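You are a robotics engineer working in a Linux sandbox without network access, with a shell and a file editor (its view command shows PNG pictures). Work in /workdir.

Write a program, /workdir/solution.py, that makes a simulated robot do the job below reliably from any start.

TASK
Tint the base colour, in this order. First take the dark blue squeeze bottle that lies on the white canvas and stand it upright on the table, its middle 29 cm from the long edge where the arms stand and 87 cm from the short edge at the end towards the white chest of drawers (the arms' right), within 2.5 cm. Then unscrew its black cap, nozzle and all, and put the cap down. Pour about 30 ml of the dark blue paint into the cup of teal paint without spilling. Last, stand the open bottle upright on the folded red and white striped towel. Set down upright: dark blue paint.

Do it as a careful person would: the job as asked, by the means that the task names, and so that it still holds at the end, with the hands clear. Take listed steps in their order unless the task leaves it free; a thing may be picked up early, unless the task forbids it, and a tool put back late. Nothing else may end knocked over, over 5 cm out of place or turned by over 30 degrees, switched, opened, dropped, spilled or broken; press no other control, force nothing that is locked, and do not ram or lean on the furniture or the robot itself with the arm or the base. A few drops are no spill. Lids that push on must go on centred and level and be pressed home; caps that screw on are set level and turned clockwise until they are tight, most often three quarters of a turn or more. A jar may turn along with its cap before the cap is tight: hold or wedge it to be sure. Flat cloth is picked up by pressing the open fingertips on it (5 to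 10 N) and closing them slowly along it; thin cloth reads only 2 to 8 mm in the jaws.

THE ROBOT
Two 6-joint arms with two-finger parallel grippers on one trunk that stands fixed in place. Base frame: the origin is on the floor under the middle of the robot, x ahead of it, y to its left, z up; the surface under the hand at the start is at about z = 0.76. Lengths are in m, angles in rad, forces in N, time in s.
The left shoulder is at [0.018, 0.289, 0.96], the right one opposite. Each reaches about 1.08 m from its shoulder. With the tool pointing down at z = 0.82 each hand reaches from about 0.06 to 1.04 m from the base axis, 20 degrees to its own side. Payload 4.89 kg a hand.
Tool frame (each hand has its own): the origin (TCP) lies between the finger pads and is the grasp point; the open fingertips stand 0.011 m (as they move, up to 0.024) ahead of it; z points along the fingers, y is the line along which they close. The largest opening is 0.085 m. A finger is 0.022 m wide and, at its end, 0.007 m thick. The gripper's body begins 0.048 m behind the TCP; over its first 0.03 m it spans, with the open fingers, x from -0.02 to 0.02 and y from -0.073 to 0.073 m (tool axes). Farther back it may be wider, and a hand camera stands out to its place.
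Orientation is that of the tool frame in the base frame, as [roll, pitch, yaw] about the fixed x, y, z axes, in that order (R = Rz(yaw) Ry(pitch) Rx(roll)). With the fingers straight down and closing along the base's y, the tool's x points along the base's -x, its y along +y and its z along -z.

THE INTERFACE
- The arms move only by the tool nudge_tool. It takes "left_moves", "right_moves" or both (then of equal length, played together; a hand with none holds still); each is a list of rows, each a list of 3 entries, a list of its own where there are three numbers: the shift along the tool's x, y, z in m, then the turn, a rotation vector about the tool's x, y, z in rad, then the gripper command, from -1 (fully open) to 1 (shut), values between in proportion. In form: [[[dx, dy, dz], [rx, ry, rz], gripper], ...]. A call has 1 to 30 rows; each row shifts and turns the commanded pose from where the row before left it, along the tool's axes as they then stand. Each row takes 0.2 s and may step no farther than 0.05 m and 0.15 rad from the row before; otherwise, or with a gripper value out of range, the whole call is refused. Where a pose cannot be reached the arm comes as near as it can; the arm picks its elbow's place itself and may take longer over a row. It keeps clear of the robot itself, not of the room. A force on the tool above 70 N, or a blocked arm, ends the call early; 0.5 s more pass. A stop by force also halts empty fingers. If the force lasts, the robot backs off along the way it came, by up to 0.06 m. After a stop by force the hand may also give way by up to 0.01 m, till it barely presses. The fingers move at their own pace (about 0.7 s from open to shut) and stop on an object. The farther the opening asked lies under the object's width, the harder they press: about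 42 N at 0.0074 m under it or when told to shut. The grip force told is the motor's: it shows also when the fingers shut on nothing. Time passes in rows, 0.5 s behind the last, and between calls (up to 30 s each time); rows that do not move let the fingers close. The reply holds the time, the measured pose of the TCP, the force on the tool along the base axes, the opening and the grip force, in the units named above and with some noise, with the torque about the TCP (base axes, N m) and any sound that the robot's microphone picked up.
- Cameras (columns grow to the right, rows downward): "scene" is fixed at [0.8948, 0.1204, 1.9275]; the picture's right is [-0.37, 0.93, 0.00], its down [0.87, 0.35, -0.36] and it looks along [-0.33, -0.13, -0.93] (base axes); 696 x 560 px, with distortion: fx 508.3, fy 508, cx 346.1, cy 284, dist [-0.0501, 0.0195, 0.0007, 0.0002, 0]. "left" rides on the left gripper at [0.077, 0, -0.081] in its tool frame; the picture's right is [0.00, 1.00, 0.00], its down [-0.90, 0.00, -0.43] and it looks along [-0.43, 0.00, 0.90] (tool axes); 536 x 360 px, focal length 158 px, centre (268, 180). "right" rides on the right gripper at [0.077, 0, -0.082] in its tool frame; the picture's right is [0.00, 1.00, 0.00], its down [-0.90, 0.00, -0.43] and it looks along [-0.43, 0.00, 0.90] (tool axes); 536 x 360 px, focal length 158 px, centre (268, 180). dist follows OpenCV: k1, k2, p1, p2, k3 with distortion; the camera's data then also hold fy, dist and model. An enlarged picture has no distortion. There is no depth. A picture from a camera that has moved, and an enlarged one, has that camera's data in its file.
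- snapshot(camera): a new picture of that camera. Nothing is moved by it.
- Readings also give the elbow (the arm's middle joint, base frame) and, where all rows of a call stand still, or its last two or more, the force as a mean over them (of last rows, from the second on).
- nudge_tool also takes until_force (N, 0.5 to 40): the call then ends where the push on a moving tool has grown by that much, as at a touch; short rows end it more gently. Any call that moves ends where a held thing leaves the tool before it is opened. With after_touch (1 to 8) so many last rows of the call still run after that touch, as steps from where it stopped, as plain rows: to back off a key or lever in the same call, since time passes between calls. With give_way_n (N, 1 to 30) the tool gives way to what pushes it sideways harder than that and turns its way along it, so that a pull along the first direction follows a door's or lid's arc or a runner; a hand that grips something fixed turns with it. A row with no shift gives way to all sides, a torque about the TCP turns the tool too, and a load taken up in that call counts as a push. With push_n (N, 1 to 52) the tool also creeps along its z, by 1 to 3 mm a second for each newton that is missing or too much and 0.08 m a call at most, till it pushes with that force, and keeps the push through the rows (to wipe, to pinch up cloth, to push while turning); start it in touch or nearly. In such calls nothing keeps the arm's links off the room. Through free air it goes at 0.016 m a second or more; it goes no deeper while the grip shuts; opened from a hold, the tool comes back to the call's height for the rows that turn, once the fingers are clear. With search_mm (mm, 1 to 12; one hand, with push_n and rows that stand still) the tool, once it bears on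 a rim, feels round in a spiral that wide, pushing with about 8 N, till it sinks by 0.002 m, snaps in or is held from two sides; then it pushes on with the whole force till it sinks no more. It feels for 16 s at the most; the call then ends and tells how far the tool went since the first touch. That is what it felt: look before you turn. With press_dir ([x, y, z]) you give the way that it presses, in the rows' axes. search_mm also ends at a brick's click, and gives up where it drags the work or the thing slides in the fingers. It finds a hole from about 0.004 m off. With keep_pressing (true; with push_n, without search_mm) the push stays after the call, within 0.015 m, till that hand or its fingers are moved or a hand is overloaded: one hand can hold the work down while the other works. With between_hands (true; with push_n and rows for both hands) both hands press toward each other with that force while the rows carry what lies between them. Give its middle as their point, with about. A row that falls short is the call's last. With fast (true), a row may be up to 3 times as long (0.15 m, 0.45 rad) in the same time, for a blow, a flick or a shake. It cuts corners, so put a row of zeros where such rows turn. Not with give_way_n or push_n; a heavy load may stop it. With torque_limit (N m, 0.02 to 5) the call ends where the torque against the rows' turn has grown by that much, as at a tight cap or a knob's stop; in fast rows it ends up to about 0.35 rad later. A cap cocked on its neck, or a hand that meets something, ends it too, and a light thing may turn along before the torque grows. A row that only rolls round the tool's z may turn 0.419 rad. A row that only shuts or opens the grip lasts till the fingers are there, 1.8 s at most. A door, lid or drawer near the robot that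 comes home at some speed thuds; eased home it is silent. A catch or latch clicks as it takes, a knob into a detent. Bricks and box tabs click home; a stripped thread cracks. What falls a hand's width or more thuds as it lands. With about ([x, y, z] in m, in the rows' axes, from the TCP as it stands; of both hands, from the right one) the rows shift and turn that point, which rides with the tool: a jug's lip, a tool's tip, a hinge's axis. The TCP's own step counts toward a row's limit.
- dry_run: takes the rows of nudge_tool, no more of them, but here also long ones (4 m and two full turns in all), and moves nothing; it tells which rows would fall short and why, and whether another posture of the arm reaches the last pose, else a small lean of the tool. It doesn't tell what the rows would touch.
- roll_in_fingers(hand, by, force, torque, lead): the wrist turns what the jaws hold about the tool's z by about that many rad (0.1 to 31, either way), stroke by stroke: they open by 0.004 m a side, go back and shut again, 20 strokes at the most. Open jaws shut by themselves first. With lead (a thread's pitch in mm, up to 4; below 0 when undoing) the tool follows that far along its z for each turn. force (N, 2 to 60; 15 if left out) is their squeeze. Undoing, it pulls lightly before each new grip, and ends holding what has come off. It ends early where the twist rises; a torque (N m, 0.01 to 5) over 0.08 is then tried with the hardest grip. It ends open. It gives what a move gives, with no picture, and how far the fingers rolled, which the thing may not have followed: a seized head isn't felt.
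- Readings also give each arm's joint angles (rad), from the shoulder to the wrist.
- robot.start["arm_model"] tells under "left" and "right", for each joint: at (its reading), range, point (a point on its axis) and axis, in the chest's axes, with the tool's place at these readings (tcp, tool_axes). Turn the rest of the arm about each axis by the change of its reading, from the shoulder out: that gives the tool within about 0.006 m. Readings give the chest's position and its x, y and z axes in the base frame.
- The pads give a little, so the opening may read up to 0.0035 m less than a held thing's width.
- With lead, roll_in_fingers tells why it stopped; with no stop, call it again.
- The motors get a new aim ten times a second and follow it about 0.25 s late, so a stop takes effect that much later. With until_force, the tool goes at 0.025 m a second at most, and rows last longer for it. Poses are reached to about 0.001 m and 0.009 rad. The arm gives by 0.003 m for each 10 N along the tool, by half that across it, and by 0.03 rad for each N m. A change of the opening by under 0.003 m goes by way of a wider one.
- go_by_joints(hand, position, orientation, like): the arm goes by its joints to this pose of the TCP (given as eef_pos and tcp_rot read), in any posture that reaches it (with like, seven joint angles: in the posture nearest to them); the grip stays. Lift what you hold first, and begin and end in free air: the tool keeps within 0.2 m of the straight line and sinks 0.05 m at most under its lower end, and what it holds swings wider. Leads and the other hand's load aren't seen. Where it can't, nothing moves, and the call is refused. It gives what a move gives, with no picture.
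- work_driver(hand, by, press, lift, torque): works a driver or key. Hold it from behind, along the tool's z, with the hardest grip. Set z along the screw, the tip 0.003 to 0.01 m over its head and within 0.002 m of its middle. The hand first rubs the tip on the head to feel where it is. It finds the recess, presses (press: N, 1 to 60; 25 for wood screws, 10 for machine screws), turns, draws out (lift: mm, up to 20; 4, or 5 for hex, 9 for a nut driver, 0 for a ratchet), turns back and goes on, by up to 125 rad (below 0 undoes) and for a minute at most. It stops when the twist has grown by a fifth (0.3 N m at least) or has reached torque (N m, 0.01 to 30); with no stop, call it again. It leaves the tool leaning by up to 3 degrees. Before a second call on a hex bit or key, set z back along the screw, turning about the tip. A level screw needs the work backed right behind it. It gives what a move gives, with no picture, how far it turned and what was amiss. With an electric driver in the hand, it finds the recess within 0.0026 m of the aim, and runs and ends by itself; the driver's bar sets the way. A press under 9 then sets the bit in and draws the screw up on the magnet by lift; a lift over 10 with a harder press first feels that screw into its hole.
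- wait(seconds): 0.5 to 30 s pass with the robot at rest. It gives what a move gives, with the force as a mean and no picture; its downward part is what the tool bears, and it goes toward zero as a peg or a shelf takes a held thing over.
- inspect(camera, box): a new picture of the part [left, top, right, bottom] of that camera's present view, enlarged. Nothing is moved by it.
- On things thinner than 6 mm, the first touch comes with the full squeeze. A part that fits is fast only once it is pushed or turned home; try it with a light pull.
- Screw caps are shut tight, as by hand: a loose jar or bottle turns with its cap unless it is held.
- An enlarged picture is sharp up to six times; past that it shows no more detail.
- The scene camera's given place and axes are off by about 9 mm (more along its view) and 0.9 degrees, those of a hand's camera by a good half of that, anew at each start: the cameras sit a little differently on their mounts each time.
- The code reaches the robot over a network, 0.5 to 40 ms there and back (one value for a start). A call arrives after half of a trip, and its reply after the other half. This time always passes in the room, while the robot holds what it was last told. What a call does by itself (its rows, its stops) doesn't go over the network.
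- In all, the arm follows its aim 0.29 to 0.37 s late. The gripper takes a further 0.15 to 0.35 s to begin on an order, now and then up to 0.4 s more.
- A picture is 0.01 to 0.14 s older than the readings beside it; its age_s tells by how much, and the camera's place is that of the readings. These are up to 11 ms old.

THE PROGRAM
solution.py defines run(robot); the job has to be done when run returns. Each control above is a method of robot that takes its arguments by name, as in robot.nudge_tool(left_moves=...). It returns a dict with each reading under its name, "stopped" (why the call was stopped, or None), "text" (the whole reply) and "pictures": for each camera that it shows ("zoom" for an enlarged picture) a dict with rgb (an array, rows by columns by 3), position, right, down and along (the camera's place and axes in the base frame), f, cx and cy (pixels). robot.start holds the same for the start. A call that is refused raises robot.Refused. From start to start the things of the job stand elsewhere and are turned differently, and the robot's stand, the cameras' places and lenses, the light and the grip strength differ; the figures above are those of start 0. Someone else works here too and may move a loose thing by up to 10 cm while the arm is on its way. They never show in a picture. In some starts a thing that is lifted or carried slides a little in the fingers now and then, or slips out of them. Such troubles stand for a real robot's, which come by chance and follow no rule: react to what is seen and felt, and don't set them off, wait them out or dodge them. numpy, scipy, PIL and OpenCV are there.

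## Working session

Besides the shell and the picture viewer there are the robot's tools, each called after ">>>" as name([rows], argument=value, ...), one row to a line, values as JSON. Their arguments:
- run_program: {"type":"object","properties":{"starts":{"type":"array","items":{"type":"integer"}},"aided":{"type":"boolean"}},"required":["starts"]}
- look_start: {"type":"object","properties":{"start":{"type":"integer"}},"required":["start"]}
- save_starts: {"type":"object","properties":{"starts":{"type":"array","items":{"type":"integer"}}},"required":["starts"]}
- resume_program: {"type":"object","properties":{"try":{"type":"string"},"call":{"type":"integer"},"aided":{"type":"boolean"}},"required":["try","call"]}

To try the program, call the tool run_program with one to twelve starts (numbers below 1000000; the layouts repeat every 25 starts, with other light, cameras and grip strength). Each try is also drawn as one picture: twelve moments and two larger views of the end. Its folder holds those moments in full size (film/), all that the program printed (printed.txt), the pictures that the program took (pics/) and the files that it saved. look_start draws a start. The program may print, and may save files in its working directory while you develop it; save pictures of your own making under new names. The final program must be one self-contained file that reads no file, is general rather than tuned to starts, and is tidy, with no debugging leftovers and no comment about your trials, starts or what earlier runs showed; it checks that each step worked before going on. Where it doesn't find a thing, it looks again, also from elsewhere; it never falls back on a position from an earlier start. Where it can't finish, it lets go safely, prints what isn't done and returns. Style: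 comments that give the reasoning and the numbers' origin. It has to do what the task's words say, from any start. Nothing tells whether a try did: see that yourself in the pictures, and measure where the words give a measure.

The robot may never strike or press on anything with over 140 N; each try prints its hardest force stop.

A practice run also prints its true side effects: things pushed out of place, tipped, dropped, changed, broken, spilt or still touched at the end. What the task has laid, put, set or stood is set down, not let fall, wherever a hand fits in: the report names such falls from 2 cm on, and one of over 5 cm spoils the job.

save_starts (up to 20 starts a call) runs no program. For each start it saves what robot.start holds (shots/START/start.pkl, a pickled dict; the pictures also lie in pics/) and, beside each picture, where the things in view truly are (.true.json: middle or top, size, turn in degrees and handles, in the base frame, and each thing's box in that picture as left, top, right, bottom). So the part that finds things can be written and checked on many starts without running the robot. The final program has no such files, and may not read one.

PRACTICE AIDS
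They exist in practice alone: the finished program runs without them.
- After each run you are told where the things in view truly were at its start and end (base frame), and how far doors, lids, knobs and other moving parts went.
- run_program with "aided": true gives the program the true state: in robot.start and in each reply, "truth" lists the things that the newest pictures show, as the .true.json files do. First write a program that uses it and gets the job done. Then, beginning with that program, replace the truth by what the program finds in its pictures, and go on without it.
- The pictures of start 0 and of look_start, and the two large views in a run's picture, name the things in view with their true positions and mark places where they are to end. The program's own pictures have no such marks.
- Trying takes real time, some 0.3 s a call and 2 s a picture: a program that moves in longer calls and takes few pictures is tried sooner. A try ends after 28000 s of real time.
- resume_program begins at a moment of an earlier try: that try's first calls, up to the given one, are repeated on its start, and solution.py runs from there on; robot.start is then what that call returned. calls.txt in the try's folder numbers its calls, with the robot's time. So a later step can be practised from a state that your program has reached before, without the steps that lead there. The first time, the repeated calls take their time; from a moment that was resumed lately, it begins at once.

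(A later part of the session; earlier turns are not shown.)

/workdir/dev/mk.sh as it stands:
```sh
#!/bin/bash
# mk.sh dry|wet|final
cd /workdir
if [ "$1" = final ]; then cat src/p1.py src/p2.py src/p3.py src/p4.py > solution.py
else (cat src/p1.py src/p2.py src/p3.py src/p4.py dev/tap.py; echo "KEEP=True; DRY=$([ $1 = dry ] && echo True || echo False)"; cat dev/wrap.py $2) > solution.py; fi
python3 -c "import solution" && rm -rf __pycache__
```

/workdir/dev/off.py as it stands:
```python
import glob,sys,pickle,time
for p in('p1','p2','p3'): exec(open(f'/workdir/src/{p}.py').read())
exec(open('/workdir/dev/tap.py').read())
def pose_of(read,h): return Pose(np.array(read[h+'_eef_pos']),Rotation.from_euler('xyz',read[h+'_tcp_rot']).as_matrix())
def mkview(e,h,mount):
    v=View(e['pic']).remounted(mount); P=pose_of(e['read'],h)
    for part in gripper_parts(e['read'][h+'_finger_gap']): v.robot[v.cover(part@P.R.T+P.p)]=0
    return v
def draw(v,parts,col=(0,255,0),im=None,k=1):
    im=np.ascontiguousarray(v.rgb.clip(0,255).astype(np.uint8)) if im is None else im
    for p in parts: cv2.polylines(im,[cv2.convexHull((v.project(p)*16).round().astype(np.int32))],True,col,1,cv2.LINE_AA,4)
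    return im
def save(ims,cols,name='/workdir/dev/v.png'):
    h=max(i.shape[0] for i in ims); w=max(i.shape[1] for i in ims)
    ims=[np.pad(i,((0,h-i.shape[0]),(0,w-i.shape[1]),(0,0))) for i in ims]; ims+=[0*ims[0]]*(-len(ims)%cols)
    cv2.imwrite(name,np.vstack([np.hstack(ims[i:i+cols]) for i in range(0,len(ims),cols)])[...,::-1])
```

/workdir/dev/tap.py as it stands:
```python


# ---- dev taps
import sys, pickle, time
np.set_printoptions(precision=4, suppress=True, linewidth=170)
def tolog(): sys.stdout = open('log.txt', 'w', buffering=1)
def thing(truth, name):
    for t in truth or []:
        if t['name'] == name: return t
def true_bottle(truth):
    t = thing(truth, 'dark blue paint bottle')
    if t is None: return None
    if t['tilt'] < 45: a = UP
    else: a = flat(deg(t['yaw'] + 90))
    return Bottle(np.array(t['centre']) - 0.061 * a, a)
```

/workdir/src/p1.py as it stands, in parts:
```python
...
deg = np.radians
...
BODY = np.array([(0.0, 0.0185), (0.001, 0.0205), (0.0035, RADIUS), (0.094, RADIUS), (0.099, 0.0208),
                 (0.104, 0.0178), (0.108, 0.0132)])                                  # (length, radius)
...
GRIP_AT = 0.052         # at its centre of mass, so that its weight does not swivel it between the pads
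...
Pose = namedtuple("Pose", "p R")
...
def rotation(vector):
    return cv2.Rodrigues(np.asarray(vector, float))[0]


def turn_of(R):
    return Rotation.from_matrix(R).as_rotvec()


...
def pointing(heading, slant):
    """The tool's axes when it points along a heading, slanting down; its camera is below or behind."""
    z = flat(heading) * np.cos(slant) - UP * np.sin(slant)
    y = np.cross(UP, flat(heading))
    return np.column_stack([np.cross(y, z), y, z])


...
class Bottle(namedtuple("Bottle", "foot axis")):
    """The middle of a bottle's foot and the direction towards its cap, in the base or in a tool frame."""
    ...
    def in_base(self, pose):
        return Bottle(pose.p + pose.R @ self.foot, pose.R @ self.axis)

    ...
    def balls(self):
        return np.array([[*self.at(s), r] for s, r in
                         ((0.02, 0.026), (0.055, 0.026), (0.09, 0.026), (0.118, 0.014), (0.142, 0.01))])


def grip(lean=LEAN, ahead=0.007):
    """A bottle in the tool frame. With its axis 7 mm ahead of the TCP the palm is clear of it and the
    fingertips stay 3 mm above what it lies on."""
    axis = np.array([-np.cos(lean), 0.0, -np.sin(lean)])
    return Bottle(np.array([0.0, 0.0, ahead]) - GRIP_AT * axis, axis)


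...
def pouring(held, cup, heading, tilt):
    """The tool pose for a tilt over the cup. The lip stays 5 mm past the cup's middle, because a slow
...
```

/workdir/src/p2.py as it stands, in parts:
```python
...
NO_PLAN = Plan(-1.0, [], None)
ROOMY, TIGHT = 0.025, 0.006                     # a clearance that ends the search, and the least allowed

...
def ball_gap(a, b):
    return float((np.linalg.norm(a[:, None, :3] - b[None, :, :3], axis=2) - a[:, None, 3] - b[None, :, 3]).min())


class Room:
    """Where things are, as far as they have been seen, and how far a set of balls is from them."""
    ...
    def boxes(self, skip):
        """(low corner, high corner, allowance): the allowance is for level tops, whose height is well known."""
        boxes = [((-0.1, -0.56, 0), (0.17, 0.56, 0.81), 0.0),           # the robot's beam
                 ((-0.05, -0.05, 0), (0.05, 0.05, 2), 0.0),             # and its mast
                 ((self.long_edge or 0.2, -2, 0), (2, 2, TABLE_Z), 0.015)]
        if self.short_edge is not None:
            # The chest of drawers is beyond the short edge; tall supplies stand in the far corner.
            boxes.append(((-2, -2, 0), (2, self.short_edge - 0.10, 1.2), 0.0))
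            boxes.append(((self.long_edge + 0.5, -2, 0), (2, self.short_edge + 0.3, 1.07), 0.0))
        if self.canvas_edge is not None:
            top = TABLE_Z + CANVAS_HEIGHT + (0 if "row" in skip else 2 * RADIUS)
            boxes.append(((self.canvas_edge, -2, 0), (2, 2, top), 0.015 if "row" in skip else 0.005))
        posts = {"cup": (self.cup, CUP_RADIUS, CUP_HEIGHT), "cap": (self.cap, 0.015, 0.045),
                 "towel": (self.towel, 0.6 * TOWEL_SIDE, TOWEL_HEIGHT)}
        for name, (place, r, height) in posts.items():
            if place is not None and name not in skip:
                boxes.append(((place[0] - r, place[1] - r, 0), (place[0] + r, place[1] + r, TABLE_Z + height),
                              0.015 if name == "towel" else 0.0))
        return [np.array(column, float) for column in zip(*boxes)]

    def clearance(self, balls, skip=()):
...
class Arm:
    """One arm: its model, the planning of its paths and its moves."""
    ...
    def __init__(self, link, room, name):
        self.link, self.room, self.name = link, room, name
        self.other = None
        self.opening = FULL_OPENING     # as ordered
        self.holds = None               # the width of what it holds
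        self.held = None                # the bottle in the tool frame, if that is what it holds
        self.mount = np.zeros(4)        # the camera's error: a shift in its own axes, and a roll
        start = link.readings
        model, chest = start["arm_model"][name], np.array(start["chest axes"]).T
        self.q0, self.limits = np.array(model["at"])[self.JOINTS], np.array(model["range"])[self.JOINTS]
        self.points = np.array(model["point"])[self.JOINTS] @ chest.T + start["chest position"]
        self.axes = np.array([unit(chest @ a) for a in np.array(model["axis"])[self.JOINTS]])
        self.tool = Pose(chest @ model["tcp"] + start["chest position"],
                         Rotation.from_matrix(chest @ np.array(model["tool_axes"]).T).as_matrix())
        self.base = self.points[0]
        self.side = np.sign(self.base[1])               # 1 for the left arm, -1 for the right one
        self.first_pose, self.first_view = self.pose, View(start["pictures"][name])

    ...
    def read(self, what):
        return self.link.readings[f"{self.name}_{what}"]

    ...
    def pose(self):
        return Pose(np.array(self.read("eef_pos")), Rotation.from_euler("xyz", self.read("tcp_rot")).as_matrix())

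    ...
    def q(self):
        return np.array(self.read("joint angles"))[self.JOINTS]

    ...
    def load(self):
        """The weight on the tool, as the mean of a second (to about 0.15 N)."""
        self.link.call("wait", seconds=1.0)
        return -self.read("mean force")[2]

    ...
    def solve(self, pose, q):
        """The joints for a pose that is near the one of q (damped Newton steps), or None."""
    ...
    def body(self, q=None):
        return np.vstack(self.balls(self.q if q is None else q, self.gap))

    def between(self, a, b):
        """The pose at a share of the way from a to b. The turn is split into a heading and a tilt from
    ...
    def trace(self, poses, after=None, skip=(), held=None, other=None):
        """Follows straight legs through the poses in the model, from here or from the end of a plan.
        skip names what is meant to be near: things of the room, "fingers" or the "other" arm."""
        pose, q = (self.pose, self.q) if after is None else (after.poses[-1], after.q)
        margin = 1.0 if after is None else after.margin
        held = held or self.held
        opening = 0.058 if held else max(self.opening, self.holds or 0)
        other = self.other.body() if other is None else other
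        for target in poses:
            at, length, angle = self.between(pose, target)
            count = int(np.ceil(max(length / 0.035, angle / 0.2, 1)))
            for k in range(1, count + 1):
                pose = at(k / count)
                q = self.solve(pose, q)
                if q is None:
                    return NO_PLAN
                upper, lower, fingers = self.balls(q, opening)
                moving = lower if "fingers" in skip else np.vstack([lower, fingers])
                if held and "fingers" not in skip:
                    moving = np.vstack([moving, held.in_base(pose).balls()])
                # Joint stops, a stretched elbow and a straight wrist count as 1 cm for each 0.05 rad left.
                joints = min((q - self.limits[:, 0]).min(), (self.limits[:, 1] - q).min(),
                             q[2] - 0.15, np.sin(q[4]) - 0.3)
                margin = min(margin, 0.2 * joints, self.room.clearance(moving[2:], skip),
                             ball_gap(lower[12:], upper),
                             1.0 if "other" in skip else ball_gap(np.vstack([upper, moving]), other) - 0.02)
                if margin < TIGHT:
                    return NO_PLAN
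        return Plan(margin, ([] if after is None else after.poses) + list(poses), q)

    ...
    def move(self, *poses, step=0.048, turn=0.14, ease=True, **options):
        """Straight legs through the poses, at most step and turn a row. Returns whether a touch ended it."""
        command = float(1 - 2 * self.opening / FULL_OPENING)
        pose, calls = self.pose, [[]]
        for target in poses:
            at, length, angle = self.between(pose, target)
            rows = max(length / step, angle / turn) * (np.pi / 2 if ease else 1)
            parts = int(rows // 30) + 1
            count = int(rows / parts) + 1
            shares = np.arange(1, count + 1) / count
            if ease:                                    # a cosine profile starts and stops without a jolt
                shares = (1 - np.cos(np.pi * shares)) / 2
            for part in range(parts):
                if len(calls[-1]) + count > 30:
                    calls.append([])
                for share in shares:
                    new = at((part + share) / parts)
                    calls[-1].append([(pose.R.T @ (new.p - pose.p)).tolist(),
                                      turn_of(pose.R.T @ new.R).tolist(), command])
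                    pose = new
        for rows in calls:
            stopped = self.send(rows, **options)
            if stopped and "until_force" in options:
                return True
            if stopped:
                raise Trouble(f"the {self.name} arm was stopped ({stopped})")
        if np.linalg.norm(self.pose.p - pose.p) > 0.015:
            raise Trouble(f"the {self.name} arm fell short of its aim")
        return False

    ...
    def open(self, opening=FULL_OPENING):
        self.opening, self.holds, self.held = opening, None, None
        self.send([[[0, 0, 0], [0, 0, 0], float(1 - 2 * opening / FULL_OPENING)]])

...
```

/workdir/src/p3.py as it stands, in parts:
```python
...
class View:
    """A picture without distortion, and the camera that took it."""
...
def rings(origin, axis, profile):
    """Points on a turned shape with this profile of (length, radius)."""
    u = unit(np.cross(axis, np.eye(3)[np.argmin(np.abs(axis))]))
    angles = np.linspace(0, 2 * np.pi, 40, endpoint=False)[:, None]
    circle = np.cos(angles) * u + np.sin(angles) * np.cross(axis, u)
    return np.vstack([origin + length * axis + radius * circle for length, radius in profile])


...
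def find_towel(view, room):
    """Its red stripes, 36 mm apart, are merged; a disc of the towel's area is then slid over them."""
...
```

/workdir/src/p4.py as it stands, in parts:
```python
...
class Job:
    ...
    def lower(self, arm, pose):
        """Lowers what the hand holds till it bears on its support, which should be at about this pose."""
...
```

```bash
cd /workdir && sed -n 70,90p runs/014_start6/calls.txt | cut -c1-420; python3 - <<'E'
import pickle,numpy as np
for n in (81,83,86,87):
    d=pickle.load(open(f'runs/014_start6/v{n:03d}.pkl','rb')); r=d['read']
    print(n,d['who'],r['t'],r['right_eef_pos'],r['right_tcp_rot'],r['right_joint angles'],r['right_elbow'],'L',r['left_eef_pos'],r['left_elbow'])
    print(r['text'][:900])
E
```

```text
70 122.0 s nudge_tool
71 122.0 s inspect
72 123.5 s nudge_tool
73 128.2 s nudge_tool
74 132.8 s nudge_tool
75 132.8 s inspect
76 132.9 s inspect
77 134.6 s nudge_tool
78 139.5 s nudge_tool
79 145.1 s nudge_tool
80 149.8 s nudge_tool
81 149.8 s inspect
82 149.8 s inspect
83 149.9 s inspect
84 150.8 s nudge_tool
85 155.5 s nudge_tool
86 155.5 s inspect
87 155.6 s inspect
88 158.7 s nudge_tool
89 163.3 s nudge_tool
90 163.4 s inspect
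81 ['pour', 'check_hold'] 149.8 [0.4152, -0.3981, 0.9609] [-3.133, 1.05, -2.604] [-1.218, -0.895, 0.0, 2.765, 1.576, 0.546, -1.918] [-0.0457, -0.1044, 1.2276] L [0.4081, -0.2687, 0.9846] [0.1982, 0.2677, 1.3331]
t: 149.8
left_eef_pos: [0.4081, -0.2687, 0.9846]
left_tcp_rot: [-3.138, 0.712, 1.676]
left_force: [-0.7, 0.7, -0.5]
left_ft_torque: [-0.01, 0.0, 0.0]
left_finger_gap: 0.0853
left_grasp_force: 0.1
left_joint angles: [0.796, 0.503, 0.0, 1.665, 2.763, 1.15, -0.539]
left_elbow: [0.1982, 0.2677, 1.3331]
right_eef_pos: [0.4152, -0.3981, 0.9609]
right_tcp_rot: [-3.133, 1.05, -2.604]
right_force: [0.0, 0.9, -1.1]
right_ft_torque: [0.0, 0.02, -0.03]
right_finger_gap: 0.0436
right_grasp_force: 41.3
right_joint angles: [-1.218, -0.895, 0.0, 2.765, 1.576, 0.546, -1.918]
right_elbow: [-0.0457, -0.1044, 1.2276]
left joints allow a turn about the tool's z of: [2.443, -3.491]
chest position: [-0.0001, -0.0002, 0.9601]
chest axes: [[1.0, 0.0, 0.0], [0.0, 1.0, 0.0001], [0.0, -0.0001, 1.0]]
83 ['attempt', 'pour'] 149.8 [0.4152, -0.3981, 0.9609] [-3.133, 1.05, -2.604] [-1.218, -0.895, 0.0, 2.765, 1.576, 0.546, -1.918] [-0.0457, -0.1044, 1.2276] L [0.4081, -0.2687, 0.9846] [0.1982, 0.2677, 1.3331]
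t: 149.8
left_eef_pos: [0.4081, -0.2687, 0.9846]
left_tcp_rot: [-3.138, 0.712, 1.676]
left_force: [-0.7, 0.7, -0.5]
left_ft_torque: [-0.01, 0.0, 0.0]
left_finger_gap: 0.0853
left_grasp_force: 0.1
left_joint angles: [0.796, 0.503, 0.0, 1.665, 2.763, 1.15, -0.539]
left_elbow: [0.1982, 0.2677, 1.3331]
right_eef_pos: [0.4152, -0.3981, 0.9609]
right_tcp_rot: [-3.133, 1.05, -2.604]
right_force: [0.0, 0.9, -1.1]
right_ft_torque: [0.0, 0.02, -0.03]
right_finger_gap: 0.0436
right_grasp_force: 41.3
right_joint angles: [-1.218, -0.895, 0.0, 2.765, 1.576, 0.546, -1.918]
right_elbow: [-0.0457, -0.1044, 1.2276]
left joints allow a turn about the tool's z of: [2.443, -3.491]
chest position: [-0.0001, -0.0002, 0.9601]
chest axes: [[1.0, 0.0, 0.0], [0.0, 1.0, 0.0001], [0.0, -0.0001, 1.0]]
86 ['glance', 'glance'] 155.5 [0.4152, -0.398, 0.9609] [-3.133, 1.05, -2.602] [-1.218, -0.895, 0.0, 2.765, 1.576, 0.546, -1.916] [-0.0457, -0.1044, 1.2276] L [0.4899, 0.3068, 1.1444] [-0.0379, 0.3876, 1.3736]
t: 155.5
left_eef_pos: [0.4899, 0.3068, 1.1444]
left_tcp_rot: [-3.138, 0.341, 1.829]
left_force: [0.8, -0.3, 0.4]
left_ft_torque: [0.01, -0.03, -0.04]
left_finger_gap: 0.0853
left_grasp_force: 0.0
left_joint angles: [-0.246, -0.244, 0.0, 1.815, 1.571, 1.23, -1.559]
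left_elbow: [-0.0379, 0.3876, 1.3736]
right_eef_pos: [0.4152, -0.398, 0.9609]
right_tcp_rot: [-3.133, 1.05, -2.602]
right_force: [0.9, 0.0, -0.7]
right_ft_torque: [-0.04, 0.0, -0.01]
right_finger_gap: 0.0436
right_grasp_force: 41.3
right_joint angles: [-1.218, -0.895, 0.0, 2.765, 1.576, 0.546, -1.916]
right_elbow: [-0.0457, -0.1044, 1.2276]
left joints allow a turn about the tool's z of: [1.396, -4.538]
chest position: [-0.0001, -0.0001, 0.9601]
chest axes: [[1.0, 0.0, 0.0], [0.0, 1.0, 0.0], [0.0, 0.0, 1.0]]
87 ['glance', 'glance'] 155.5 [0.4152, -0.398, 0.9609] [-3.133, 1.05, -2.602] [-1.218, -0.895, 0.0, 2.765, 1.576, 0.546, -1.916] [-0.0457, -0.1044, 1.2276] L [0.4899, 0.3068, 1.1444] [-0.0379, 0.3876, 1.3736]
t: 155.5
left_eef_pos: [0.4899, 0.3068, 1.1444]
left_tcp_rot: [-3.138, 0.341, 1.829]
left_force: [0.8, -0.3, 0.4]
left_ft_torque: [0.01, -0.03, -0.04]
left_finger_gap: 0.0853
left_grasp_force: 0.0
left_joint angles: [-0.246, -0.244, 0.0, 1.815, 1.571, 1.23, -1.559]
left_elbow: [-0.0379, 0.3876, 1.3736]
right_eef_pos: [0.4152, -0.398, 0.9609]
right_tcp_rot: [-3.133, 1.05, -2.602]
right_force: [0.9, 0.0, -0.7]
right_ft_torque: [-0.04, 0.0, -0.01]
right_finger_gap: 0.0436
right_grasp_force: 41.3
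right_joint angles: [-1.218, -0.895, 0.0, 2.765, 1.576, 0.546, -1.916]
right_elbow: [-0.0457, -0.1044, 1.2276]
left joints allow a turn about the tool's z of: [1.396, -4.538]
chest position: [-0.0001, -0.0001, 0.9601]
chest axes: [[1.0, 0.0, 0.0], [0.0, 1.0, 0.0], [0.0, 0.0, 1.0]]
```

View /workdir/runs/014_start6/film.png

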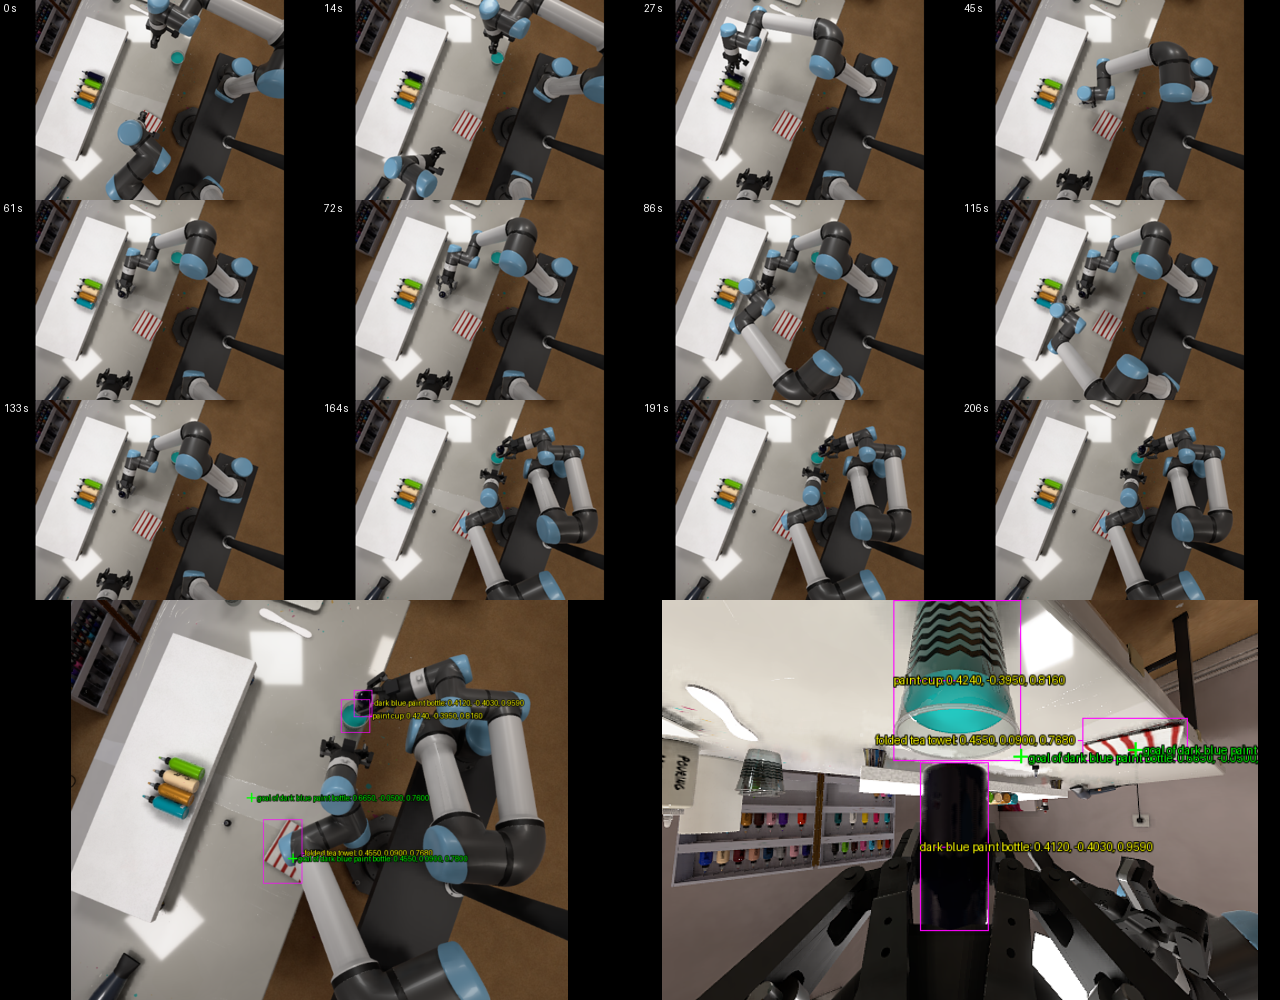

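```bash
cd /workdir && cat > dev/x1.py <<'E'

def run(robot):
    tolog()
    p = Pose(np.array(robot.start['right_eef_pos']), Rotation.from_euler('xyz', robot.start['right_tcp_rot']).as_matrix()) if 'right_eef_pos' in robot.start else None
    r = robot.wait(seconds=0.5)
    p = Pose(np.array(r['right_eef_pos']), Rotation.from_euler('xyz', r['right_tcp_rot']).as_matrix())
    print(r['right_joint angles'], r['text'])
    cup = np.array([0.422,-0.392,0.76])
    for h in (30,50,70,90,110):
        rows=[]; pose=p
        for t in (0,15,30,50,75,100):
            new = pouring(grip(), cup, deg(h), deg(t))
            rows.append([(pose.R.T @ (new.p - pose.p)).tolist(), turn_of(pose.R.T @ new.R).tolist(), 1.0]); pose=new
        t0=time.time(); d = robot.dry_run(right_moves=rows); print(h, time.time()-t0, {k:v for k,v in d.items() if k!='pictures'})
E
dev/mk.sh dry dev/x1.py
```

```text
(no output)
```

>>> resume_program(try="runs/014_start6", call=83, aided=true)

```text
start 6: the program ran to its end; ended at 151 s after 6 calls; force stops 0; side effects: navy bottle is still touched; picture: runs/015_start6/film.png
truly, at the start (base frame, m): dark blue paint bottle middle [0.876, -0.091, 0.87], turned -92.0 degrees; table middle top [0.705, 0.0, 0.76], turned -90.0 degrees; paint cup middle [0.424, -0.395, 0.816], turned 27.0 degrees; folded tea towel middle [0.455, 0.09, 0.768], turned -11.0 degrees
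truly, at the end (base frame, m): dark blue paint bottle middle [0.419, -0.396, 0.967], turned -93.0 degrees; table middle top [0.705, 0.0, 0.76], turned -90.0 degrees; paint cup middle [0.424, -0.395, 0.816], turned 27.0 degrees; folded tea towel middle [0.455, 0.09, 0.768], turned -11.0 degrees
truly, parts that move: dark blue paint bottle nozzle turns from 0 (shut) to 180 (open) degrees: 0 at the start, 0 to 0 on the way, 0 at the end; green paint bottle nozzle turns from 0 (shut) to 180 (open) degrees: 0 at the start, 0 to 0 on the way, 0 at the end; cream paint bottle nozzle turns from 0 (shut) to 180 (open) degrees: 0 at the start, 0 to 0 on the way, 0 at the end; gold paint bottle nozzle turns from 0 (shut) to 180 (open) degrees: -0 at the start, -0 to -0 on the way, 0 at the end; teal paint bottle nozzle turns from 0 (shut) to 180 (open) degrees: 0 at the start, 0 to 0 on the way, 0 at the end
```

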